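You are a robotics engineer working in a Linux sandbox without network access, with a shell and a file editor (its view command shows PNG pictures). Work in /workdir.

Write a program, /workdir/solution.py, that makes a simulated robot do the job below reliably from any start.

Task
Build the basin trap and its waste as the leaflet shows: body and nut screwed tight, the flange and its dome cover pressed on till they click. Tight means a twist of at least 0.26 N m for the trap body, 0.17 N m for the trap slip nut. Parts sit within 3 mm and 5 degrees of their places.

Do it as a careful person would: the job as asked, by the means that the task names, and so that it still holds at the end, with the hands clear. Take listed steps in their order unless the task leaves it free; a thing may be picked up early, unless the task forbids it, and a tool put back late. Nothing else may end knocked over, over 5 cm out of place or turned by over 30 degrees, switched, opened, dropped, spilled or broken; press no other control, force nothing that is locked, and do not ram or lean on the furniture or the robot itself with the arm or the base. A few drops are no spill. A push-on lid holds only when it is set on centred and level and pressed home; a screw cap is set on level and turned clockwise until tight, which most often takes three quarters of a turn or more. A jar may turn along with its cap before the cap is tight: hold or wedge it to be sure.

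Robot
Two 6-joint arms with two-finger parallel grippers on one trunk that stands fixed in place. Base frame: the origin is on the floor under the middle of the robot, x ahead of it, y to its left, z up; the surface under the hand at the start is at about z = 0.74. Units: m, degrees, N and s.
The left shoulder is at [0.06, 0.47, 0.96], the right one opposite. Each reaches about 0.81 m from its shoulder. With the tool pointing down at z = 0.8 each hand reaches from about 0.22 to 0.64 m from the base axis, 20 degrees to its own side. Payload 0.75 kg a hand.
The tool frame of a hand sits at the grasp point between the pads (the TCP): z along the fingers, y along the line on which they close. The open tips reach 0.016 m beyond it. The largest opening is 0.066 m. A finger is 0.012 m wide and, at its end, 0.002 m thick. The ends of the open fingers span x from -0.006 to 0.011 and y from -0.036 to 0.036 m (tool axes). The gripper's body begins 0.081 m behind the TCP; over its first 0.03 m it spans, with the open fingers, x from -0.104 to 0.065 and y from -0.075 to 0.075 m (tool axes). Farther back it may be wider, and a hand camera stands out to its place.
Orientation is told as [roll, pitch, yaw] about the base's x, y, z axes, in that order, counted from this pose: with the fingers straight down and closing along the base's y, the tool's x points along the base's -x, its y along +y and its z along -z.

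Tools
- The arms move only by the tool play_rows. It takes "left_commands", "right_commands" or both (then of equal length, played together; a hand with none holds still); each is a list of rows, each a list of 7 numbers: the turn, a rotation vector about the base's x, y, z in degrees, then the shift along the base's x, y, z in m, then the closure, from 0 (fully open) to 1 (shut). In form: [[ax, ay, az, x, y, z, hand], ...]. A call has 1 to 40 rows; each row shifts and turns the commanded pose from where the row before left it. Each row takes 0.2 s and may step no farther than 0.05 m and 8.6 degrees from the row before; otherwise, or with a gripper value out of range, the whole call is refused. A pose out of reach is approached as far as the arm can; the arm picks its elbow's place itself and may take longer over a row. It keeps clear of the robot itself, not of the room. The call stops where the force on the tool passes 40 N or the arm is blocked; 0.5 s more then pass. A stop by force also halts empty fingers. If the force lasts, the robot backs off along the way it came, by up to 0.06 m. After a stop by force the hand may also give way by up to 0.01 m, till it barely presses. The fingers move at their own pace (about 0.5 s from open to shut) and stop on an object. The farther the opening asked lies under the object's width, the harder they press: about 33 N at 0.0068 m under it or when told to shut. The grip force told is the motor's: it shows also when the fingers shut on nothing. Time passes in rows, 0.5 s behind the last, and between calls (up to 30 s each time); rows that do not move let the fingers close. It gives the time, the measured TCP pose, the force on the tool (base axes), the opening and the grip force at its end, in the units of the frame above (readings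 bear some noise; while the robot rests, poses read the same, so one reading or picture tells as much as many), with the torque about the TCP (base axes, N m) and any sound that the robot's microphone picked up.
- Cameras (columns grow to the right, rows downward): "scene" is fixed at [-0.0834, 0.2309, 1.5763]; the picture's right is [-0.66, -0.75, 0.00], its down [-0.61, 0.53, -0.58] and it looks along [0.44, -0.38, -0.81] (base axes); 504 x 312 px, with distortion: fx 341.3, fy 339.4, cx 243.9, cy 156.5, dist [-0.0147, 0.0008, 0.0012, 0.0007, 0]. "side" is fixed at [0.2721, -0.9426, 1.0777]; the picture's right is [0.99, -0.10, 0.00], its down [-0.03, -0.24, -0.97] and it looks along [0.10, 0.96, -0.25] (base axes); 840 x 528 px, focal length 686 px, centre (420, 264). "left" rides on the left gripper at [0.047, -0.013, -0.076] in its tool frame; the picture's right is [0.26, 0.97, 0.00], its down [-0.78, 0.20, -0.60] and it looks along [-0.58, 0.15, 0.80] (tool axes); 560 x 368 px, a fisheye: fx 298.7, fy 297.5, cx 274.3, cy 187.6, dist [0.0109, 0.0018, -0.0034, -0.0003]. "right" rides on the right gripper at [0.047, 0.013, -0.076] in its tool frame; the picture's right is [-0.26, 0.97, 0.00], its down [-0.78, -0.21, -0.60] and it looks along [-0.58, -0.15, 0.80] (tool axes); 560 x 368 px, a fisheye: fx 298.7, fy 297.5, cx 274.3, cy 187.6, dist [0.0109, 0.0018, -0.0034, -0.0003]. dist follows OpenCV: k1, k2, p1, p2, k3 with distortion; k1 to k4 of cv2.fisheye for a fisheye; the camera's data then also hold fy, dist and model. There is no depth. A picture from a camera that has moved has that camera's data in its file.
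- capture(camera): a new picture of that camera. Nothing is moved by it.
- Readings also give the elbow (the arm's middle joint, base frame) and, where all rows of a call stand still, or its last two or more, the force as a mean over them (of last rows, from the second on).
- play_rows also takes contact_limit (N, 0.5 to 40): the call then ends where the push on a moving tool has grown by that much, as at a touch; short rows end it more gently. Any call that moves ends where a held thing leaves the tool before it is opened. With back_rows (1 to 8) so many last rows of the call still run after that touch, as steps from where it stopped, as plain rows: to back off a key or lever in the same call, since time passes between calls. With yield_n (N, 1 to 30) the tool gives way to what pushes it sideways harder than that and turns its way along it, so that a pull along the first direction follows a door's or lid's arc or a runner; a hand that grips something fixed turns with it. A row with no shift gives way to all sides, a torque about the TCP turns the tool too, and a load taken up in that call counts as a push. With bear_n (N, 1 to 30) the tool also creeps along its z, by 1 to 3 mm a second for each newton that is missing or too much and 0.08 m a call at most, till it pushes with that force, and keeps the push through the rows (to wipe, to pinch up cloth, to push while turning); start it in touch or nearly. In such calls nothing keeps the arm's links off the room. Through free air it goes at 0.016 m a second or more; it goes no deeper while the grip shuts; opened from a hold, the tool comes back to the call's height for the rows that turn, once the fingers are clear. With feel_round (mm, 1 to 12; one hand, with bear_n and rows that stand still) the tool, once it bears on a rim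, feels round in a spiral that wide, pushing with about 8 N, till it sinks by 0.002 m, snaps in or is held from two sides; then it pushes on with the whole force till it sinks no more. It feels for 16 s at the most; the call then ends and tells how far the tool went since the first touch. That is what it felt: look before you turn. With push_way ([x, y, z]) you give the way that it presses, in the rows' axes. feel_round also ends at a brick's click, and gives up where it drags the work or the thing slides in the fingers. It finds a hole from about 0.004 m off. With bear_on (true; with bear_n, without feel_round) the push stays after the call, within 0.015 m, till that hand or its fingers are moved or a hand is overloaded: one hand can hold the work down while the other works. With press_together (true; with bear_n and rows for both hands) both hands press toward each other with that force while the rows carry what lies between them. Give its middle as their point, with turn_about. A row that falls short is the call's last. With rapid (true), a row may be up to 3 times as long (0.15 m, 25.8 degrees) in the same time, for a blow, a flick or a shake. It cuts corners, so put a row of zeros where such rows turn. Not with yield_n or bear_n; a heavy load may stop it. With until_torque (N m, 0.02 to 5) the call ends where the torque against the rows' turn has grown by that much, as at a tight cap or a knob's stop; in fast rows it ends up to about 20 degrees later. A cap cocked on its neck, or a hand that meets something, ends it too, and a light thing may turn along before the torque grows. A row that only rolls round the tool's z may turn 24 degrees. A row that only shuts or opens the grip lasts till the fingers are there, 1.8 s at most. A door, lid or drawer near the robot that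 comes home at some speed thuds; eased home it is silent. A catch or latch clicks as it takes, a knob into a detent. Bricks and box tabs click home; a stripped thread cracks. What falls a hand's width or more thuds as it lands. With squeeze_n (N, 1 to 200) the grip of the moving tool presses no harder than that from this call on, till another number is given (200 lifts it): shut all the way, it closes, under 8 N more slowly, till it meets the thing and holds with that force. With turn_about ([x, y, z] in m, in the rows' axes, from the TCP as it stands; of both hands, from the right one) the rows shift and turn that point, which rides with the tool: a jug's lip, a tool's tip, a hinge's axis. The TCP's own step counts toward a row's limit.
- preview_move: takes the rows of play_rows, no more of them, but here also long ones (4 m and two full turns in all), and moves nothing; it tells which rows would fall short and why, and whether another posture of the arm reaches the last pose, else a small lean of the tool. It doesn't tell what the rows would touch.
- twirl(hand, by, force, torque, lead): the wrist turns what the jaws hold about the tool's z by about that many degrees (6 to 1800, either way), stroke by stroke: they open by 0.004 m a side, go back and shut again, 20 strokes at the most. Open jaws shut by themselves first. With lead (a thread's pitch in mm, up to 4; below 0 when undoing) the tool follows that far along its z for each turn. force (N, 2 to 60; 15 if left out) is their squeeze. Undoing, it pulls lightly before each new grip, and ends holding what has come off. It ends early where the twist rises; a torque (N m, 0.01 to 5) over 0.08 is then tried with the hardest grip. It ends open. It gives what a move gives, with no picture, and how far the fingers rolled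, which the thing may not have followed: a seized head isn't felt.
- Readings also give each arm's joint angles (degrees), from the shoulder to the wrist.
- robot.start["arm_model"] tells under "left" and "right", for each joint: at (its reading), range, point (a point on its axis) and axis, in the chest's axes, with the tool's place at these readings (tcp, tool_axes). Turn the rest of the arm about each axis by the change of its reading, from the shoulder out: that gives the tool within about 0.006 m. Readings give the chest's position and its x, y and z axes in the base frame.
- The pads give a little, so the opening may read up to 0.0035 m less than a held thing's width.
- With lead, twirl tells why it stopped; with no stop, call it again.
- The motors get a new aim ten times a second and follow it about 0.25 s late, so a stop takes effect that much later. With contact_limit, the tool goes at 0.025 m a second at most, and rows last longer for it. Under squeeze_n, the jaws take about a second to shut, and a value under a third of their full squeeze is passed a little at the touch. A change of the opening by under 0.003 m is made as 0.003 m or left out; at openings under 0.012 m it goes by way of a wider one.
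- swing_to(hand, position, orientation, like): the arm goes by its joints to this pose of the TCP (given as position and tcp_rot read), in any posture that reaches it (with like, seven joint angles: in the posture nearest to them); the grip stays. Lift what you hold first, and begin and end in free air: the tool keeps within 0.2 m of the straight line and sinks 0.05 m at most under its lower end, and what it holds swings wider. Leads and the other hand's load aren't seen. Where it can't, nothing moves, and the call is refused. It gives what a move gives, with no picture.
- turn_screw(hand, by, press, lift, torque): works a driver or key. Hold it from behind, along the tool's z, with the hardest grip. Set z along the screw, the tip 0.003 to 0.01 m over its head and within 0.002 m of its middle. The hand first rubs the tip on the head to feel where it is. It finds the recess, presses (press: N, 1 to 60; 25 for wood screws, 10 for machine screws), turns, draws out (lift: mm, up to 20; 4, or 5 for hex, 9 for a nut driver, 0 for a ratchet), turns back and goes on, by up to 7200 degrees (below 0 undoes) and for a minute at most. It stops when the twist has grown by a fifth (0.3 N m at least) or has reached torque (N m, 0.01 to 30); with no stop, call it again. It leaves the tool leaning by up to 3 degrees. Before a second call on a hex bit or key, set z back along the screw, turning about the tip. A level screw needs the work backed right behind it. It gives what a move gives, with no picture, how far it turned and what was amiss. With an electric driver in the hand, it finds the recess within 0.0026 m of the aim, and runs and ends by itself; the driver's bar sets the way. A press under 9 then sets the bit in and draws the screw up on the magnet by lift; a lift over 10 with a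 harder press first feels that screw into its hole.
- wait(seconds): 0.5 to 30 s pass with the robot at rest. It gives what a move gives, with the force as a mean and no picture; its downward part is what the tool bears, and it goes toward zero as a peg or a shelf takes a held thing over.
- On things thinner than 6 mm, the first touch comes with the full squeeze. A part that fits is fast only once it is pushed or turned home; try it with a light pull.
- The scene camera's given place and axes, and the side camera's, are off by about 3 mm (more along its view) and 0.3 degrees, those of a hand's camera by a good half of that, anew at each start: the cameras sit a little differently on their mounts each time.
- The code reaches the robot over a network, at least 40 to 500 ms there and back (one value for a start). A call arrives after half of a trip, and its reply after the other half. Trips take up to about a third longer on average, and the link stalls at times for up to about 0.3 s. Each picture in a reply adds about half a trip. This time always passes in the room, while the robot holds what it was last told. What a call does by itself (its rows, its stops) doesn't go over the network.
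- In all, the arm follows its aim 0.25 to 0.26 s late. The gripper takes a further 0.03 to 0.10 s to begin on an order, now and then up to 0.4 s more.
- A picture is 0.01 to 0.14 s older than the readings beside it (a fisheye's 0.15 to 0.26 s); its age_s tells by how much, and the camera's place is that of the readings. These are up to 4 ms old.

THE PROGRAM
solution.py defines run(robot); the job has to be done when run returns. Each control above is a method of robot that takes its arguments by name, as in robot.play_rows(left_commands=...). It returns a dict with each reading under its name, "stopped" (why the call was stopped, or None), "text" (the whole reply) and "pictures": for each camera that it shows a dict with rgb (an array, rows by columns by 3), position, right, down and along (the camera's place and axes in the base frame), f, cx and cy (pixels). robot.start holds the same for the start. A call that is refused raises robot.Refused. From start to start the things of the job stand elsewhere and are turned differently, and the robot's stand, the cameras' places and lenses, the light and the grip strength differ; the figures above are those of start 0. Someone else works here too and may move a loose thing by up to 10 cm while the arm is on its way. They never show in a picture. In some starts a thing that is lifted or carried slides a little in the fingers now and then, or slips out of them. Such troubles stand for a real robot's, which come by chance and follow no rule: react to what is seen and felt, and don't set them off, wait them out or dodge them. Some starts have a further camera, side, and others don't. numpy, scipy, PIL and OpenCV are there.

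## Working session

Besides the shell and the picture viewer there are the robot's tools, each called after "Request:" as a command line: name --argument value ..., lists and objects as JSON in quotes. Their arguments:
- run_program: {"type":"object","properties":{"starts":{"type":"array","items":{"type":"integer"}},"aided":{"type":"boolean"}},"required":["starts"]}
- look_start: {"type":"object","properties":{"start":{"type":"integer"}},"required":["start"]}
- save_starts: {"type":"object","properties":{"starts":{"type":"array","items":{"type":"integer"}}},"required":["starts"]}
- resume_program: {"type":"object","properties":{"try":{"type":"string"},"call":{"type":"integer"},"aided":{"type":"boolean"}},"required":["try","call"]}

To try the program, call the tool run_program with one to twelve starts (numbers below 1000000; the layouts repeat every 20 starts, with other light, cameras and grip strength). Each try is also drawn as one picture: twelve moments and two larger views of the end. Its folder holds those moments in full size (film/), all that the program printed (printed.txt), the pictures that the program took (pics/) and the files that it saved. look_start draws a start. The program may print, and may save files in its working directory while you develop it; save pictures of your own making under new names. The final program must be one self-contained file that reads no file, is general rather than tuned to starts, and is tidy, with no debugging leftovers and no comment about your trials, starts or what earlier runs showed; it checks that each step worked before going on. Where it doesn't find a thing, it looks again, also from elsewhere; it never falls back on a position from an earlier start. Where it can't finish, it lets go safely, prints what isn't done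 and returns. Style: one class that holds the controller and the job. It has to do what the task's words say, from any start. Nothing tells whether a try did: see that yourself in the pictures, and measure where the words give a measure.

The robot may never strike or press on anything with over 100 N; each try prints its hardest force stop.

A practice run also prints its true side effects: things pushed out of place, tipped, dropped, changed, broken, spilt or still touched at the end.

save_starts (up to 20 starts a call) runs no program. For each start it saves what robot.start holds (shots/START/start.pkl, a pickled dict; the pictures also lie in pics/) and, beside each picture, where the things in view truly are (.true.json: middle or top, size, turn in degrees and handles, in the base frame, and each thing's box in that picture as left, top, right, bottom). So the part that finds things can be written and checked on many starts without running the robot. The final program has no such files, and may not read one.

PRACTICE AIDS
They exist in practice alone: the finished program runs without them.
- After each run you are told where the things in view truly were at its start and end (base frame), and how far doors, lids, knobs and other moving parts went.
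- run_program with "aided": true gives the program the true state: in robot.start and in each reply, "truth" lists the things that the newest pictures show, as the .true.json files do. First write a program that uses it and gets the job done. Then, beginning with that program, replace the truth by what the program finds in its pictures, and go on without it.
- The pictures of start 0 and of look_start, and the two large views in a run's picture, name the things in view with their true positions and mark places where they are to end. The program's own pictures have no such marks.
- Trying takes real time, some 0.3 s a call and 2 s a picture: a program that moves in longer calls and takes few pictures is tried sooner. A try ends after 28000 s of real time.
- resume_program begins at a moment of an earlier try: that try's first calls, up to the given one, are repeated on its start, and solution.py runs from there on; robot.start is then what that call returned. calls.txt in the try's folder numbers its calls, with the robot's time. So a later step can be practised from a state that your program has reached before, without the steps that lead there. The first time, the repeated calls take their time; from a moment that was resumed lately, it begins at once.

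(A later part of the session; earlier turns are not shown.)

Request:
run_program --starts '[100,104,105,106,108,112,114,117]' --aided true

```text
start 100: the program ran to its end; ended at 3137 s after 1289 calls; force stops 0; side effects: none; picture: runs/046_start100/film.png
truly, at the start (base frame, m): trap bowl middle [0.298, -0.126, 0.773], turned -74.0 degrees; large trap seal middle [0.319, 0.054, 0.757], turned -91.0 degrees; trap inlet pipe middle [0.5, -0.082, 0.8], turned 155.0 degrees; trap cone washer middle [0.386, 0.153, 0.758], turned -91.0 degrees; trap slip ring middle [0.306, 0.155, 0.756], turned -91.0 degrees; hair catcher basket middle [0.533, 0.115, 0.767], turned -171.0 degrees; trap body middle [0.484, -0.222, 0.789], turned -91.0 degrees; trap slip nut middle [0.294, -0.03, 0.76], turned -161.0 degrees; basin waste flange middle [0.452, -0.327, 0.771], turned -118.0 degrees; waste dome cover middle [0.359, -0.381, 0.747], turned -157.0 degrees; teal work board middle [0.392, -0.072, 0.753], turned -91.0 degrees; basin trap leaflet middle [0.686, -0.196, 0.873], turned -87.0 degrees; carousel mirror middle [0.429, -0.43, 0.566], turned -90.0 degrees
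truly, at the end (base frame, m): trap bowl middle [0.279, -0.029, 0.773], turned -127.0 degrees; large trap seal middle [0.279, -0.028, 0.786], turned -70.0 degrees; trap inlet pipe middle [0.419, -0.058, 0.773], turned 83.0 degrees; trap cone washer middle [0.278, -0.029, 0.873], turned -81.0 degrees; trap slip ring middle [0.279, -0.029, 0.878], turned -79.0 degrees; hair catcher basket middle [0.533, 0.115, 0.767], turned -171.0 degrees; trap body middle [0.292, -0.031, 0.829], turned -12.0 degrees; trap slip nut middle [0.279, -0.029, 0.872], turned 80.0 degrees; basin waste flange middle [0.28, -0.027, 0.907], turned -77.0 degrees; waste dome cover middle [0.359, -0.381, 0.747], turned -157.0 degrees; teal work board middle [0.392, -0.072, 0.753], turned -91.0 degrees; basin trap leaflet middle [0.686, -0.196, 0.873], turned -87.0 degrees; purple work board middle [0.474, -0.1, 0.536], turned -90.0 degrees
     ~~~~~~~~~~^^^^^^^
  File "solution.py", line 2371, in experiment
    b.fails = Counter(); b.build()
                         ~~~~~~~^^
  File "solution.py", line 2034, in build
    return self.work()
           ~~~~~~~~~^^
  File "solution.py", line 2365, in work
    if s.fails[s.step] > 4: raise KeyboardInterrupt('stuck at %s' % s.step)
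                            ^^^^^^^^^^^^^^^^^^^^^^^^^^^^^^^^^^^^^^^^^^^^^^^
KeyboardInterrupt: stuck at flange

                                                                                                                                                                                                                                                                                                                                                                                                                                                                                                                                                                                                                                                                                                                                                                                                                                                                                                                                                                                                                                                                                                                                                                                                                                                                                                                                                                                                                                                                                                                                                                                                                                                                                                                                                                                                                                                                                                                                                                            
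                 ^^^^^^^^^^^^^^^^^^^^^^^^^^^^^^^^^^^^^^^^^^^^^^^
KeyboardInterrupt: stuck at flange

cpu 278.5 MB 481 calls 1290 pictures 268

start 104: the program ran to its end; ended at 2583 s after 1221 calls; force stops 0; side effects: none; picture: runs/046_start104/film.png
truly, at the start (base frame, m): trap bowl middle [0.435, -0.005, 0.773], turned 169.0 degrees; large trap seal middle [0.375, 0.194, 0.757], turned -91.0 degrees; trap inlet pipe middle [0.526, 0.186, 0.8], turned -90.0 degrees; trap cone washer middle [0.441, 0.294, 0.758], turned -91.0 degrees; trap slip ring middle [0.361, 0.295, 0.756], turned -91.0 degrees; hair catcher basket middle [0.586, 0.221, 0.767], turned 56.0 degrees; trap body middle [0.542, -0.08, 0.789], turned -91.0 degrees; trap slip nut middle [0.358, 0.027, 0.76], turned -11.0 degrees; basin waste flange middle [0.459, -0.237, 0.764], turned -168.0 degrees; waste dome cover middle [0.349, -0.185, 0.755], turned 176.0 degrees; teal work board middle [0.448, 0.069, 0.753], turned -91.0 degrees
truly, at the end (base frame, m): trap bowl middle [0.335, -0.043, 0.773], turned 128.0 degrees; large trap seal middle [0.335, -0.043, 0.786], turned 138.0 degrees; trap inlet pipe middle [0.334, -0.042, 0.866], turned -136.0 degrees; trap cone washer middle [0.334, -0.042, 0.873], turned -161.0 degrees; trap slip ring middle [0.334, -0.042, 0.878], turned 18.0 degrees; hair catcher basket middle [0.334, -0.042, 0.944], turned 26.0 degrees; trap body middle [0.344, -0.034, 0.829], turned 43.0 degrees; trap slip nut middle [0.335, -0.043, 0.872], turned -35.0 degrees; basin waste flange middle [0.335, -0.042, 0.926], turned 104.0 degrees; waste dome cover middle [0.334, -0.042, 0.962], turned 131.0 degrees
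truly, parts that move: heated towel rail switch slides from 0 (shut) to 13 (open) mm: 0 at the start, 0 to 0 on the way, 0 at the end
e tilt [0. 0.] stack moved [0.3, 0.4] agree 0.13
[1200 2529s] inspect dome at [-113.4, -113.1, 209.7] tilt 2.0 (0.207, True) stack moved [-0.6, -0.4] agree 0.11  | true mid [-113.0, -113.0, 216.0] tilt 0 z [208.0, 223.0]
[1200 2529s]   proud 3.1
[1212 2563s]   dipped in 3 off [0.5, 0.6, -0.9] F [0.5, 0.0, 0.6]
   [1216] SOUND ['heard: snap']
[1216 2572s]   lowered: left [0.9, 0.6, 5.6] in 4 push 9.0 F [1.0, 0.7, 11.4]
                                                                                                                                                                                                                                                                                                                                                                                                                                                                                                                                                                                                                                                                                                                                                                                                                                                                                                                                                                                                                                                                                                                                                                                                                                                                                                                                                                                                                                                                                                                                                                                                                                                                                                                                                                                                                                                                                                                   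                                                                                                                                                             
[1221 2583s] finished 10 setbacks 5
cpu 191.4 MB 444 calls 1222 pictures 235

start 105: the program ran to its end; ended at 2582 s after 1202 calls; force stops 0; side effects: none; picture: runs/046_start105/film.png
truly, at the start (base frame, m): trap bowl middle [0.337, 0.112, 0.773], turned -30.0 degrees; large trap seal middle [0.32, 0.211, 0.757], turned -91.0 degrees; trap inlet pipe middle [0.542, 0.125, 0.8], turned 81.0 degrees; trap cone washer middle [0.387, 0.311, 0.758], turned -91.0 degrees; trap slip ring middle [0.307, 0.312, 0.756], turned -91.0 degrees; hair catcher basket middle [0.458, 0.16, 0.767], turned 24.0 degrees; trap body middle [0.485, -0.064, 0.789], turned -91.0 degrees; trap slip nut middle [0.388, -0.008, 0.76], turned 89.0 degrees; basin waste flange middle [0.417, -0.221, 0.764], turned 44.0 degrees; waste dome cover middle [0.405, -0.111, 0.755], turned 176.0 degrees; teal work board middle [0.393, 0.086, 0.753], turned -91.0 degrees; basin trap leaflet middle [0.694, 0.024, 0.873], turned -90.0 degrees
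truly, at the end (base frame, m): trap bowl middle [0.282, 0.011, 0.773], turned -71.0 degrees; large trap seal middle [0.281, 0.011, 0.786], turned 163.0 degrees; trap inlet pipe middle [0.282, 0.011, 0.866], turned 37.0 degrees; trap cone washer middle [0.282, 0.011, 0.873], turned -143.0 degrees; trap slip ring middle [0.281, 0.011, 0.878], turned -140.0 degrees; hair catcher basket middle [0.283, 0.012, 0.944], turned -26.0 degrees; trap body middle [0.289, 0.022, 0.829], turned 55.0 degrees; trap slip nut middle [0.282, 0.011, 0.872], turned 126.0 degrees; basin waste flange middle [0.282, 0.011, 0.926], turned 150.0 degrees; waste dome cover middle [0.283, 0.012, 0.962], turned -169.0 degrees
truly, parts that move: heated towel rail switch slides from 0 (shut) to 13 (open) mm: 0 at the start, 0 to 0 on the way, 0 at the end
tilt [0. 0.] stack moved [-0.3, 0.0] agree 0.16
[1172 2507s] inspect dome at [-109.1, -76.3, 209.5] tilt 0.8 (0.191, True) stack moved [-0.3, 0.0] agree 0.14  | true mid [-109.0, -76.0, 216.0] tilt 0 z [208.0, 223.0]
[1172 2507s]   proud 2.7
[1191 2557s]   dipped in 11 off [0.1, 1.0, -0.9] F [-2.8, 6.0, -2.8]
   [1197] SOUND ['heard: snap']
[1197 2570s]   lowered: left [0.4, 0.4, 5.2] in 6 push 15.0 F [-3.0, 6.3, 6.5]
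                                                                                                                                                                                                                                                                                                                                                                                                                                                                                                                                                                                                                                                                                                                                                                                                                                                                                                                                                                                                                                                                                                                                                                                                                                                                                                                                                                                                                                                                                                                                                                                                                                                                                                                                                                                                                                                                                                                                                                                                                                                                                
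[1202 2582s] finished 10 setbacks 5
cpu 185.5 MB 445 calls 1203 pictures 229

start 106: the program ran to its end; ended at 2952 s after 1347 calls; force stops 0; side effects: none; picture: runs/046_start106/film.png
truly, at the start (base frame, m): trap bowl middle [0.378, -0.153, 0.773], turned 179.0 degrees; large trap seal middle [0.397, 0.094, 0.757], turned -88.0 degrees; trap inlet pipe middle [0.558, 0.22, 0.8], turned -107.0 degrees; trap cone washer middle [0.459, 0.185, 0.758], turned -88.0 degrees; trap slip ring middle [0.379, 0.183, 0.756], turned -88.0 degrees; hair catcher basket middle [0.619, 0.158, 0.767], turned 38.0 degrees; trap body middle [0.55, -0.101, 0.774], turned 39.0 degrees; trap slip nut middle [0.354, -0.074, 0.76], turned -60.0 degrees; basin waste flange middle [0.507, -0.211, 0.771], turned 133.0 degrees; waste dome cover middle [0.403, -0.284, 0.755], turned -173.0 degrees; teal work board middle [0.476, -0.039, 0.753], turned -88.0 degrees
truly, at the end (base frame, m): trap bowl middle [0.362, 0.038, 0.773], turned 172.0 degrees; large trap seal middle [0.362, 0.038, 0.786], turned -155.0 degrees; trap inlet pipe middle [0.362, 0.038, 0.866], turned -153.0 degrees; trap cone washer middle [0.362, 0.038, 0.873], turned -150.0 degrees; trap slip ring middle [0.362, 0.038, 0.878], turned -132.0 degrees; hair catcher basket middle [0.363, 0.037, 0.944], turned 14.0 degrees; trap body middle [0.363, 0.024, 0.829], turned -87.0 degrees; trap slip nut middle [0.362, 0.038, 0.872], turned 85.0 degrees; basin waste flange middle [0.362, 0.038, 0.926], turned 163.0 degrees; waste dome cover middle [0.363, 0.037, 0.962], turned 92.0 degrees
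base tilt [0. 0.] stack moved [-0.6, -0.3] agree 0.15
[1329 2901s] inspect dome at [-111.0, 78.9, 209.2] tilt 0.8 (0.214, True) stack moved [0.2, 0.2] agree 0.14  | true mid [-111.0, 80.0, 216.0] tilt 0 z [208.0, 223.0]
[1329 2901s]   proud 2.3
[1340 2936s]   dipped in 2 off [0.2, -0.4, 0.2] F [2.5, -4.7, 4.5]
   [1342] SOUND ['heard: snap']
[1342 2940s]   lowered: left [-0.3, 0.2, 6.4] in 2 push 3.0 F [0.7, 0.8, 3.8]
                                                                                                                                                                                                                                                                                                                                                                                                                                                                                                                                                                                                                                                                                                                                                                                                                                                                                                                                                                                                                                                                                                                                                                                                                                                                                                                                                                                                                                                                                                                                                                                                                                                                                                                                                                                                                                                                                                                                                                                                                                                          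                      
[1347 2952s] finished 10 setbacks 6
cpu 210.6 MB 444 calls 1348 pictures 252

start 108: the program ran to its end; ended at 208 s after 80 calls; force stops 0; side effects: bt bowl is still touched; picture: runs/046_start108/film.png
truly, at the start (base frame, m): trap bowl middle [0.311, 0.003, 0.773], turned 151.0 degrees; large trap seal middle [0.319, 0.095, 0.757], turned -90.0 degrees; trap inlet pipe middle [0.474, 0.271, 0.792], turned 159.0 degrees; trap cone washer middle [0.384, 0.185, 0.758], turned -90.0 degrees; trap slip ring middle [0.304, 0.185, 0.756], turned -90.0 degrees; hair catcher basket middle [0.53, 0.241, 0.762], turned -37.0 degrees; trap body middle [0.497, -0.046, 0.775], turned -50.0 degrees; trap slip nut middle [0.251, -0.13, 0.76], turned -180.0 degrees; basin waste flange middle [0.467, -0.304, 0.771], turned 171.0 degrees; waste dome cover middle [0.329, -0.292, 0.755], turned 175.0 degrees; teal work board middle [0.394, -0.04, 0.753], turned -90.0 degrees
truly, at the end (base frame, m): trap bowl middle [0.31, 0.004, 0.85], turned 151.0 degrees; large trap seal middle [0.319, 0.095, 0.757], turned -90.0 degrees; trap inlet pipe middle [0.474, 0.271, 0.792], turned 159.0 degrees; trap cone washer middle [0.384, 0.185, 0.758], turned -90.0 degrees; trap slip ring middle [0.304, 0.185, 0.756], turned -90.0 degrees; hair catcher basket middle [0.529, 0.241, 0.762], turned -37.0 degrees; trap body middle [0.497, -0.046, 0.775], turned -50.0 degrees; trap slip nut middle [0.251, -0.13, 0.76], turned -180.0 degrees; basin waste flange middle [0.467, -0.304, 0.771], turned 171.0 degrees; waste dome cover middle [0.329, -0.292, 0.755], turned 175.0 degrees; teal work board middle [0.394, -0.04, 0.753], turned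 -90.0 degrees; basin trap leaflet middle [0.709, 0.017, 0.873], turned -88.0 degrees
)
         ~~~~~~~~~~^^^^^^^
  File "solution.py", line 2371, in experiment
    b.fails = Counter(); b.build()
                         ~~~~~~~^^
  File "solution.py", line 2034, in build
    return self.work()
           ~~~~~~~~~^^
  File "solution.py", line 2365, in work
    if s.fails[s.step] > 4: raise KeyboardInterrupt('stuck at %s' % s.step)
                            ^^^^^^^^^^^^^^^^^^^^^^^^^^^^^^^^^^^^^^^^^^^^^^^
KeyboardInterrupt: stuck at bowl

                                                                                                                                                                                                                                                                                                                                                                                                                                                                                                                                                                                                                                                                                                                                                                                                                                                                                                                                                                                                                                                                                                                                                                                                                                                                                                                                                                                                                                                                                                                                                                                                                                                                                                                                                                                                                                                                                                                             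                                               
                   ^^^^^^^^^^^^^^^^^^^^^^^^^^^^^^^^^^^^^^^^^^^^^^^
KeyboardInterrupt: stuck at bowl

cpu 37.8 MB 444 calls 81 pictures 26

start 112: the program ran to its end; ended at 2949 s after 1279 calls; force stops 0; side effects: none; picture: runs/046_start112/film.png
truly, at the start (base frame, m): trap bowl middle [0.33, -0.096, 0.773], turned -105.0 degrees; large trap seal middle [0.319, -0.004, 0.757], turned -90.0 degrees; trap inlet pipe middle [0.445, 0.174, 0.792], turned -24.0 degrees; trap cone washer middle [0.384, 0.085, 0.758], turned -90.0 degrees; trap slip ring middle [0.304, 0.085, 0.756], turned -90.0 degrees; hair catcher basket middle [0.45, 0.062, 0.767], turned 89.0 degrees; trap body middle [0.501, -0.077, 0.774], turned -123.0 degrees; trap slip nut middle [0.29, -0.191, 0.76], turned 142.0 degrees; basin waste flange middle [0.291, -0.454, 0.763], turned -67.0 degrees; waste dome cover middle [0.493, -0.423, 0.752], turned 85.0 degrees; teal work board middle [0.394, -0.14, 0.753], turned -90.0 degrees; basin trap leaflet middle [0.695, -0.204, 0.873], turned -92.0 degrees
truly, at the end (base frame, m): trap bowl middle [0.279, -0.071, 0.773], turned -162.0 degrees; large trap seal middle [0.28, -0.07, 0.786], turned -72.0 degrees; trap inlet pipe middle [0.279, -0.071, 0.866], turned 98.0 degrees; trap cone washer middle [0.28, -0.071, 0.873], turned -109.0 degrees; trap slip ring middle [0.279, -0.071, 0.878], turned -149.0 degrees; hair catcher basket middle [0.45, 0.062, 0.767], turned 89.0 degrees; trap body middle [0.278, -0.057, 0.829], turned 95.0 degrees; trap slip nut middle [0.279, -0.071, 0.872], turned 158.0 degrees; basin waste flange middle [0.368, -0.471, 0.763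], turned 38.0 degrees; waste dome cover middle [0.493, -0.423, 0.752], turned 84.0 degrees
     ~~~~~~~~~~^^^^^^^
  File "solution.py", line 2371, in experiment
    b.fails = Counter(); b.build()
                         ~~~~~~~^^
  File "solution.py", line 2034, in build
    return self.work()
           ~~~~~~~~~^^
  File "solution.py", line 2365, in work
    if s.fails[s.step] > 4: raise KeyboardInterrupt('stuck at %s' % s.step)
                            ^^^^^^^^^^^^^^^^^^^^^^^^^^^^^^^^^^^^^^^^^^^^^^^
KeyboardInterrupt: stuck at flange

                                                                                                                                                                                                                                                                                                                                                                                                                                                                                                                                                                                                                                                                                                                                                                                                                                                                                                                                                                                                                                                                                                                                                                                                                                                                                                                                                                                                                                                                                                                                                                                                                                                                                                                                                                                                                                                                                                                           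                                                 
                 ^^^^^^^^^^^^^^^^^^^^^^^^^^^^^^^^^^^^^^^^^^^^^^^
KeyboardInterrupt: stuck at flange

cpu 275.8 MB 446 calls 1280 pictures 269

start 114: the program ran to its end; ended at 3248 s after 1328 calls; force stops 0; side effects: none; picture: runs/046_start114/film.png
truly, at the start (base frame, m): trap bowl middle [0.506, -0.176, 0.773], turned -70.0 degrees; large trap seal middle [0.419, 0.084, 0.757], turned -90.0 degrees; trap inlet pipe middle [0.628, 0.187, 0.8], turned -62.0 degrees; trap cone washer middle [0.484, 0.185, 0.758], turned -90.0 degrees; trap slip ring middle [0.404, 0.185, 0.756], turned -90.0 degrees; hair catcher basket middle [0.562, 0.062, 0.767], turned 27.0 degrees; trap body middle [0.589, -0.188, 0.789], turned -90.0 degrees; trap slip nut middle [0.419, -0.095, 0.76], turned 121.0 degrees; basin waste flange middle [0.555, -0.338, 0.763], turned -164.0 degrees; waste dome cover middle [0.375, -0.317, 0.753], turned 146.0 degrees; teal work board middle [0.494, -0.04, 0.753], turned -90.0 degrees
truly, at the end (base frame, m): trap bowl middle [0.383, -0.072, 0.773], turned -64.0 degrees; large trap seal middle [0.382, -0.072, 0.786], turned 130.0 degrees; trap inlet pipe middle [0.382, -0.071, 0.866], turned -105.0 degrees; trap cone washer middle [0.382, -0.071, 0.873], turned -27.0 degrees; trap slip ring middle [0.382, -0.071, 0.878], turned 30.0 degrees; hair catcher basket middle [0.382, -0.071, 0.944], turned 9.0 degrees; trap body middle [0.389, -0.06, 0.829], turned 61.0 degrees; trap slip nut middle [0.383, -0.072, 0.872], turned 128.0 degrees; basin waste flange middle [0.382, -0.071, 0.926], turned -51.0 degrees; waste dome cover middle [0.382, -0.071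, 0.962], turned 49.0 degrees
[0. 0.] stack moved [-0.9, -0.4] agree 0.12
[1298 3167s] inspect dome at [-112.0, -31.6, 209.4] tilt 1.1 (0.208, True) stack moved [0.4, -0.3] agree 0.14  | true mid [-112.0, -31.0, 216.0] tilt 0 z [208.0, 223.0]
[1298 3167s]   proud 2.6
[1317 3221s]   dipped in 10 off [-0.2, -0.3, -1.2] F [0.9, 0.6, 0.7]
   [1323] SOUND ['heard: snap']
[1323 3235s]   lowered: left [-0.2, -0.2, 4.8] in 6 push 15.0 F [-0.4, -0.7, 11.4]
                                                                                                                                                                                                                                                                                                                                                                                                                                                                                                                                                                                                                                                                                                                                                                                                                                                                                                                                                                                                                                                                                                                                                                                                                                                                                                                                                                                                                                                                                                                                                                                                                                                                                                                                                                                                                                                                                                                                                                                                                            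                                                    
[1328 3248s] finished 10 setbacks 7
cpu 225.8 MB 453 calls 1329 pictures 269

start 117: the program ran to its end; ended at 3558 s after 1696 calls; force stops 0; side effects: bt plug is still touched; picture: runs/046_start117/film.png
truly, at the start (base frame, m): trap bowl middle [0.313, -0.017, 0.773], turned 70.0 degrees; large trap seal middle [0.369, 0.145, 0.757], turned -90.0 degrees; trap inlet pipe middle [0.57, 0.336, 0.792], turned -9.0 degrees; trap cone washer middle [0.434, 0.235, 0.758], turned -90.0 degrees; trap slip ring middle [0.354, 0.235, 0.756], turned -90.0 degrees; hair catcher basket middle [0.542, 0.272, 0.767], turned -45.0 degrees; trap body middle [0.562, 0.028, 0.774], turned -24.0 degrees; trap slip nut middle [0.381, -0.101, 0.76], turned -54.0 degrees; basin waste flange middle [0.443, -0.245, 0.771], turned 47.0 degrees; waste dome cover middle [0.332, -0.299, 0.747], turned 168.0 degrees; teal work board middle [0.444, 0.01, 0.753], turned -90.0 degrees
truly, at the end (base frame, m): trap bowl middle [0.409, 0.046, 0.773], turned 51.0 degrees; large trap seal middle [0.408, 0.046, 0.786], turned -131.0 degrees; trap inlet pipe middle [0.409, 0.046, 0.866], turned -96.0 degrees; trap cone washer middle [0.409, 0.046, 0.873], turned -99.0 degrees; trap slip ring middle [0.409, 0.046, 0.878], turned 169.0 degrees; hair catcher basket middle [0.41, 0.045, 0.944], turned -50.0 degrees; trap body middle [0.41, 0.033, 0.829], turned -87.0 degrees; trap slip nut middle [0.409, 0.046, 0.872], turned -125.0 degrees; basin waste flange middle [0.409, 0.046, 0.926], turned -121.0 degrees; waste dome cover middle [0.33, -0.301, 0.771], turned 168.0 degrees; carousel mirror middle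 [0.479, -0.33, 0.566], turned -90.0 degrees; carousel divider middle [0.535, -0.345, 0.558], turned -90.0 degrees; carousel divider middle [0.571, -0.345, 0.558], turned -90.0 degrees; teal work board middle [0.444, 0.01, 0.753], turned -90.0 degrees; carousel divider middle [0.607, -0.345, 0.558], turned -90.0 degrees; carousel divider middle [0.643, -0.345, 0.558], turned -90.0 degrees
       ~~~~~~~~~~^^^^^^^
  File "solution.py", line 2371, in experiment
    b.fails = Counter(); b.build()
                         ~~~~~~~^^
  File "solution.py", line 2034, in build
    return self.work()
           ~~~~~~~~~^^
  File "solution.py", line 2365, in work
    if s.fails[s.step] > 4: raise KeyboardInterrupt('stuck at %s' % s.step)
                            ^^^^^^^^^^^^^^^^^^^^^^^^^^^^^^^^^^^^^^^^^^^^^^^
KeyboardInterrupt: stuck at dome

                                                                                                                                                                                                                                                                                                                                                                                                                                                                                                                                                                                                                                                                                                                                                                                                                                                                                                                                                                                                                                                                                                                                                                                                                                                                                                                                                                                                                                                                                                                                                                                                               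                                                                                                                                                                                                                                                                                                                                                             
                   ^^^^^^^^^^^^^^^^^^^^^^^^^^^^^^^^^^^^^^^^^^^^^^^
KeyboardInterrupt: stuck at dome

cpu 310.7 MB 508 calls 1697 pictures 377
```

```bash
cd /workdir && ls && ls runs | tail -20 && wc -l src/*.py && for s in 100 108 112 117; do echo "=== $s"; grep -nE "DROP|SETBACK|stock|ERROR" runs/046_start$s/printed.txt | cut -c1-220 | head -60; done
```

```text
build.py
dev
exp
pics
runs
shots
solution.py
src
src_036
src_043
start0
v
042_start76
042_start77
042_start78
042_start79
043_start80
043_start81
043_start82
043_start83
043_start87
043_start89
043_start95
043_start96
046_start100
046_start104
046_start105
046_start106
046_start108
046_start112
046_start114
046_start117
   177 src/a_geometry.py
    73 src/b_pictures.py
    77 src/c_calibration.py
   202 src/d_shapes.py
    99 src/e_fitting.py
   249 src/f_finding.py
    77 src/g_recipes.py
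   227 src/m_motion.py
   140 src/n_planning.py
   193 src/o_stock.py
   180 src/p_handling.py
   347 src/q_job.py
     4 src/z_run.py
  2045 total
=== 100
35:[126 345s] DROP seal at [-74.3, 121.3, 43.2] tilt 0.8
36:[128 349s] SETBACK dropped on purpose ['carry_on', 'build_in', 'build_in', 'mount', 'bring', 'bring', 'travel']
40:[163 452s] stock  seal at [-74.5, 121.8, 6.9] tilt 0.0 mid [-74.5, 121.8, 8.9] worth 0.21  | true mid [-74.0, 122.0, 9.0] tilt 0 z [7.0, 11.0]
73:[256 659s] DROP body at [88.4, -123.1, 64.3] tilt 0.4
74:[258 663s] SETBACK dropped on purpose ['carry_on', 'build_in', 'build_in', 'mount', 'bring', 'bring', 'travel']
78:[293 759s] stock  body at [89.4, -123.4, 5.9] tilt 12.1 mid [85.4, -115.8, 45.9] worth 0.26  | true mid [86.0, -129.0, 49.0] tilt 12 z [-2.0, 99.0]
131:[540 1235s] DROP pipe at [83.9, 7.4, 137.8] tilt 0.8
133:[542 1239s] SETBACK dropped on purpose ['carry_on', 'build_in', 'build_in', 'mount', 'bring', 'bring', 'travel']
137:[583 1370s] stock WRONG pipe at [-110.3, 51.7, 119.0] tilt 1.7 mid [-111.8, 51.6, 171.5] worth 0.00  | true mid [27.0, 14.0, 25.0] tilt 90 z [6.0, 45.0]
158:[660 1568s] DROP washer at [-8.4, 226.8, 185.0] tilt 1.6
160:[662 1571s] SETBACK dropped on purpose ['carry_on', 'build_in', 'build_in', 'mount', 'bring', 'bring', 'travel']
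164:[697 1672s] stock  washer at [-8.0, 226.6, 7.2] tilt 0.0 mid [-8.0, 226.6, 10.7] worth 0.23  | true mid [-8.0, 226.0, 10.0] tilt 0 z [7.0, 14.0]
262:[1042 2378s] SETBACK the arm was stopped: stopped in row 5 (right hand): the held thing left the tool; the commanded pose is now the measured one ['work', 'carry_on', 'build_in', 'build_in', 'mount', 'fetch', 'pick']
266:[1077 2474s] stock  flange at [63.7, -255.1, 0.1] tilt 0.0 mid [63.7, -255.1, 23.1] worth 0.29  | true mid [62.0, -255.0, 23.0] tilt 0 z [0.0, 46.0]
285:[1119 2566s] SETBACK the flange is not on the stack ['carry_on', 'build_in', 'build_in', 'seat', 'inspect', 'inspect', 'height_over_seat']
290:[1175 2753s] stock WRONG flange at [-24.4, 21.3, 21.9] tilt 86.0 mid [-1.4, 20.4, 23.5] worth 0.12  | true mid [-113.0, 43.0, 159.0] tilt 0 z [136.0, 182.0]
304:[1178 2767s] SETBACK the flange is not where it was ['carry_on', 'build_in', 'build_in', 'mount', 'fetch', 'restage', 'pick']
309:[1230 2943s] stock WRONG flange at [-21.1, 15.7, 18.7] tilt 75.2 mid [0.9, 12.6, 24.6] worth 0.11  | true mid [-113.0, 43.0, 159.0] tilt 0 z [136.0, 182.0]
323:[1233 2956s] SETBACK the flange is not where it was ['carry_on', 'build_in', 'build_in', 'mount', 'fetch', 'restage', 'pick']
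328:[1285 3122s] stock WRONG flange at [-21.6, 15.4, 19.6] tilt 76.2 mid [0.6, 12.8, 25.0] worth 0.12  | true mid [-113.0, 43.0, 159.0] tilt 0 z [136.0, 182.0]
342:[1289 3136s] SETBACK the flange is not where it was ['carry_on', 'build_in', 'build_in', 'mount', 'fetch', 'restage', 'pick']
=== 108
12:[70 195s] DROP bowl at [-83.8, 43.8, 22.1] tilt 0.6
13:[72 198s] SETBACK dropped on purpose ['work', 'carry_on', 'build_in', 'build_in', 'place_bowl', 'fetch', 'pick']
16:ERROR Traceback (most recent call last):
34:[74 200s] SETBACK 'types.SimpleNamespace' object has no attribute 'over_source' ['work', 'work', 'free_hands', 'free_hand', 'put_back']
37:ERROR Traceback (most recent call last):
55:[76 203s] SETBACK 'types.SimpleNamespace' object has no attribute 'over_source' ['work', 'work', 'free_hands', 'free_hand', 'put_back']
58:ERROR Traceback (most recent call last):
76:[78 205s] SETBACK 'types.SimpleNamespace' object has no attribute 'over_source' ['work', 'work', 'free_hands', 'free_hand', 'put_back']
79:ERROR Traceback (most recent call last):
97:[80 208s] SETBACK 'types.SimpleNamespace' object has no attribute 'over_source' ['work', 'work', 'free_hands', 'free_hand', 'put_back']
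=== 112
13:[70 211s] DROP bowl at [-93.6, 61.0, 18.9] tilt 0.2
14:[72 215s] SETBACK dropped on purpose ['build_in', 'build_in', 'place_bowl', 'set_down', 'bring', 'bring', 'travel']
19:[117 338s] stock  bowl at [-60.4, 50.6, 0.1] tilt 0.0 mid [-60.4, 50.6, 25.1] worth 0.27  | true mid [-60.0, 50.0, 25.0] tilt 0 z [0.0, 50.0]
76:[267 667s] DROP body at [149.5, 51.5, 108.0] tilt 93.7
77:[269 671s] SETBACK dropped on purpose ['mount', 'fetch', 'restage', 'set_down', 'bring', 'bring', 'travel']
81:[304 768s] stock  body at [151.1, 51.9, 30.2] tilt 95.0 mid [117.1, 74.6, 26.6] worth 0.27  | true mid [109.0, 64.0, 26.0] tilt 94 z [-10.0, 62.0]
146:[558 1247s] DROP pipe at [52.0, 315.2, 109.6] tilt 0.7
148:[560 1250s] SETBACK dropped on purpose ['carry_on', 'build_in', 'build_in', 'mount', 'bring', 'bring', 'travel']
152:[595 1345s] stock  pipe at [79.1, 360.1, 7.7] tilt 89.8 mid [105.6, 405.5, 7.8] worth 0.27  | true mid [106.0, 406.0, 8.0] tilt 90 z [-10.0, 26.0]
199:[687 1554s] DROP washer at [-7.7, 225.5, 55.5] tilt 0.8
200:[689 1558s] SETBACK dropped on purpose ['carry_on', 'build_in', 'build_in', 'mount', 'bring', 'bring', 'travel']
204:[724 1652s] stock  washer at [-7.1, 224.8, 7.0] tilt 0.0 mid [-7.1, 224.8, 10.5] worth 0.21  | true mid [-7.0, 224.0, 10.0] tilt 0 z [7.0, 14.0]
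234:[781 1784s] DROP ring at [-89.6, 223.7, 56.7] tilt 0.5
235:[783 1788s] SETBACK dropped on purpose ['carry_on', 'build_in', 'build_in', 'mount', 'bring', 'bring', 'travel']
239:[818 1883s] stock  ring at [-90.0, 223.4, 7.1] tilt 0.0 mid [-90.0, 223.4, 8.6] worth 0.28  | true mid [-90.0, 224.0, 8.0] tilt 0 z [7.0, 10.0]
267:[873 2013s] DROP nut at [-103.5, -52.1, 184.4] tilt 1.1
269:[875 2017s] SETBACK dropped on purpose ['carry_on', 'build_in', 'build_in', 'mount', 'bring', 'bring', 'travel']
273:[910 2108s] stock  nut at [-105.3, -51.9, 0.1] tilt 0.0 mid [-105.3, -51.9, 12.1] worth 0.34  | true mid [-106.0, -52.0, 12.0] tilt 0 z [0.0, 24.0]
326:[1153 2562s] DROP flange at [-101.8, -315.8, 51.2] tilt 2.6
327:[1155 2565s] SETBACK dropped on purpose ['carry_on', 'build_in', 'build_in', 'mount', 'bring', 'bring', 'travel']
331:[1189 2659s] stock  flange at [-26.4, -332.1, 38.1] tilt 179.0 mid [-26.1, -331.8, 15.1] worth 0.23  | true mid [-26.0, -331.0, 15.0] tilt 180 z [-8.0, 38.0]
346:[1189 2659s] SETBACK found no way to take the flange ['work', 'work', 'carry_on', 'build_in', 'build_in', 'mount', 'fetch']
350:[1219 2757s] stock  flange at [-25.7, -332.3, 37.4] tilt 179.2 mid [-25.6, -332.0, 14.4] worth 0.21  | true mid [-26.0, -331.0, 15.0] tilt 180 z [-8.0, 38.0]
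365:[1219 2757s] SETBACK found no way to take the flange ['work', 'work', 'carry_on', 'build_in', 'build_in', 'mount', 'fetch']
369:[1249 2850s] stock  flange at [-25.1, -333.4, 37.3] tilt 178.2 mid [-25.5, -332.8, 14.3] worth 0.22  | true mid [-26.0, -331.0, 15.0] tilt 180 z [-8.0, 38.0]
384:[1249 2850s] SETBACK found no way to take the flange ['work', 'work', 'carry_on', 'build_in', 'build_in', 'mount', 'fetch']
388:[1279 2948s] stock  flange at [-26.6, -332.1, 38.0] tilt 179.3 mid [-26.4, -331.9, 15.0] worth 0.24  | true mid [-26.0, -331.0, 15.0] tilt 180 z [-8.0, 38.0]
403:[1279 2948s] SETBACK found no way to take the flange ['work', 'work', 'carry_on', 'build_in', 'build_in', 'mount', 'fetch']
=== 117
15:[72 194s] DROP bowl at [-112.8, 12.1, 11.5] tilt 0.0
16:[74 197s] SETBACK dropped on purpose ['build_in', 'build_in', 'place_bowl', 'set_down', 'settle', 'settle', 'go']
21:[116 298s] stock  bowl at [-131.7, -26.1, -0.0] tilt 0.0 mid [-131.7, -26.1, 25.0] worth 0.18  | true mid [-131.0, -26.0, 25.0] tilt 0 z [0.0, 50.0]
43:[158 375s] DROP seal at [-79.3, 97.6, 66.8] tilt 1.9
44:[160 378s] SETBACK dropped on purpose ['carry_on', 'build_in', 'build_in', 'mount', 'bring', 'bring', 'travel']
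49:[212 531s] stock  seal at [-81.1, 96.1, 6.9] tilt 0.0 mid [-81.1, 96.1, 8.9] worth 0.14  | true mid [-79.0, 97.0, 7.0] tilt 9 z [-1.0, 14.0]
60:[232 568s] SETBACK the stack is not where it was ['work', 'carry_on', 'build_in', 'build_in', 'mount', 'sight', 'sight']
66:[297 741s] stock  seal at [-78.4, 94.7, 6.8] tilt 0.0 mid [-78.4, 94.7, 8.8] worth 0.14  | true mid [-77.0, 94.0, 6.0] tilt 9 z [-1.0, 14.0]
117:[392 930s] DROP body at [118.3, 60.6, 61.0] tilt 94.1
118:[394 933s] SETBACK dropped on purpose ['mount', 'fetch', 'restage', 'set_down', 'bring', 'bring', 'travel']
122:[429 1016s] stock  body at [98.2, -12.0, 24.7] tilt 83.2 mid [105.5, 28.0, 29.6] worth 0.18  | true mid [115.0, 17.0, 26.0] tilt 94 z [-10.0, 62.0]
142:[432 1032s] SETBACK the body is not where it was ['carry_on', 'build_in', 'build_in', 'mount', 'fetch', 'restage', 'pick']
146:[466 1113s] stock  body at [119.8, 60.8, 30.4] tilt 94.3 mid [103.2, 23.4, 27.3] worth 0.29  | true mid [115.0, 17.0, 26.0] tilt 94 z [-10.0, 62.0]
169:[481 1146s] SETBACK the body cannot be brought to its place as it is held ['build_in', 'mount', 'fetch', 'restage', 'set_down', 'bring', 'bring']
174:[523 1247s] stock  body at [118.7, 62.6, 30.4] tilt 94.4 mid [101.8, 25.4, 27.3] worth 0.29  | true mid [114.0, 20.0, 26.0] tilt 94 z [-10.0, 62.0]
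245:[758 1668s] DROP pipe at [125.2, 327.3, 16.4] tilt 0.2
246:[760 1671s] SETBACK dropped on purpose ['work', 'carry_on', 'build_in', 'build_in', 'mount', 'fetch', 'pick']
250:[794 1754s] stock  pipe at [126.0, 327.5, -7.9] tilt 0.0 mid [126.0, 327.5, 44.6] worth 0.35  | true mid [126.0, 327.0, 44.0] tilt 0 z [-8.0, 97.0]
280:[864 1897s] DROP washer at [-7.7, 225.8, 160.6] tilt 1.5
282:[866 1900s] SETBACK dropped on purpose ['carry_on', 'build_in', 'build_in', 'mount', 'bring', 'bring', 'travel']
286:[900 1978s] stock  washer at [-8.0, 226.0, 7.1] tilt 0.0 mid [-8.0, 226.0, 10.6] worth 0.23  | true mid [-8.0, 226.0, 10.0] tilt 0 z [7.0, 14.0]
314:[955 2086s] DROP ring at [-88.9, 226.3, 110.2] tilt 0.6
316:[957 2089s] SETBACK dropped on purpose ['carry_on', 'build_in', 'build_in', 'mount', 'bring', 'bring', 'travel']
320:[992 2173s] stock  ring at [-88.9, 226.0, 7.0] tilt 0.0 mid [-88.9, 226.0, 8.5] worth 0.29  | true mid [-89.0, 227.0, 8.0] tilt 0 z [7.0, 10.0]
348:[1054 2303s] DROP nut at [-64.3, -111.9, 104.0] tilt 0.7
350:[1056 2306s] SETBACK dropped on purpose ['carry_on', 'build_in', 'build_in', 'mount', 'bring', 'bring', 'travel']
354:[1091 2388s] stock  nut at [-64.2, -107.1, 0.1] tilt 0.0 mid [-64.2, -107.1, 12.1] worth 0.36  | true mid [-64.0, -106.0, 12.0] tilt 0 z [0.0, 24.0]
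407:[1357 2827s] DROP flange at [0.9, -255.1, 109.3] tilt 1.8
409:[1359 2830s] SETBACK dropped on purpose ['carry_on', 'build_in', 'build_in', 'mount', 'bring', 'bring', 'travel']
413:[1394 2912s] stock  flange at [-0.7, -255.8, 0.0] tilt 0.0 mid [-0.7, -255.8, 23.0] worth 0.26  | true mid [-1.0, -255.0, 23.0] tilt 0 z [0.0, 46.0]
463:[1524 3165s] SETBACK the dome cannot be brought to its place as it is held ['work', 'carry_on', 'build_in', 'build_in', 'mount', 'bring', 'bring']
466:[1527 3169s] DROP dome at [-113.6, -310.0, 19.7] tilt 6.7
467:[1529 3172s] SETBACK dropped on purpose ['work', 'work', 'free_hands', 'free_hand', 'put_back', 'travel']
471:[1564 3259s] stock  dome at [-112.8, -309.8, -8.0] tilt 0.0 mid [-112.8, -309.8, -0.5] worth 0.24  | true mid [-113.0, -309.0, -1.0] tilt 0 z [-8.0, 7.0]
480:[1577 3287s] SETBACK the dome cannot be brought to its place as it is held ['work', 'carry_on', 'build_in', 'build_in', 'mount', 'bring', 'bring']
485:[1619 3380s] stock  dome at [-113.1, -310.3, -7.9] tilt 0.0 mid [-113.1, -310.3, -0.4] worth 0.21  | true mid [-113.0, -310.0, -1.0] tilt 0 z [-8.0, 7.0]
494:[1631 3407s] SETBACK the dome cannot be brought to its place as it is held ['work', 'carry_on', 'build_in', 'build_in', 'mount', 'bring', 'bring']
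500:[1684 3538s] stock  dome at [-112.8, -311.6, -7.9] tilt 0.0 mid [-112.8, -311.6, -0.4] worth 0.25  | true mid [-113.0, -311.0, -1.0] tilt 0 z [-8.0, 7.0]
509:[1696 3558s] SETBACK the dome cannot be brought to its place as it is held ['work', 'carry_on', 'build_in', 'build_in', 'mount', 'bring', 'bring']
```

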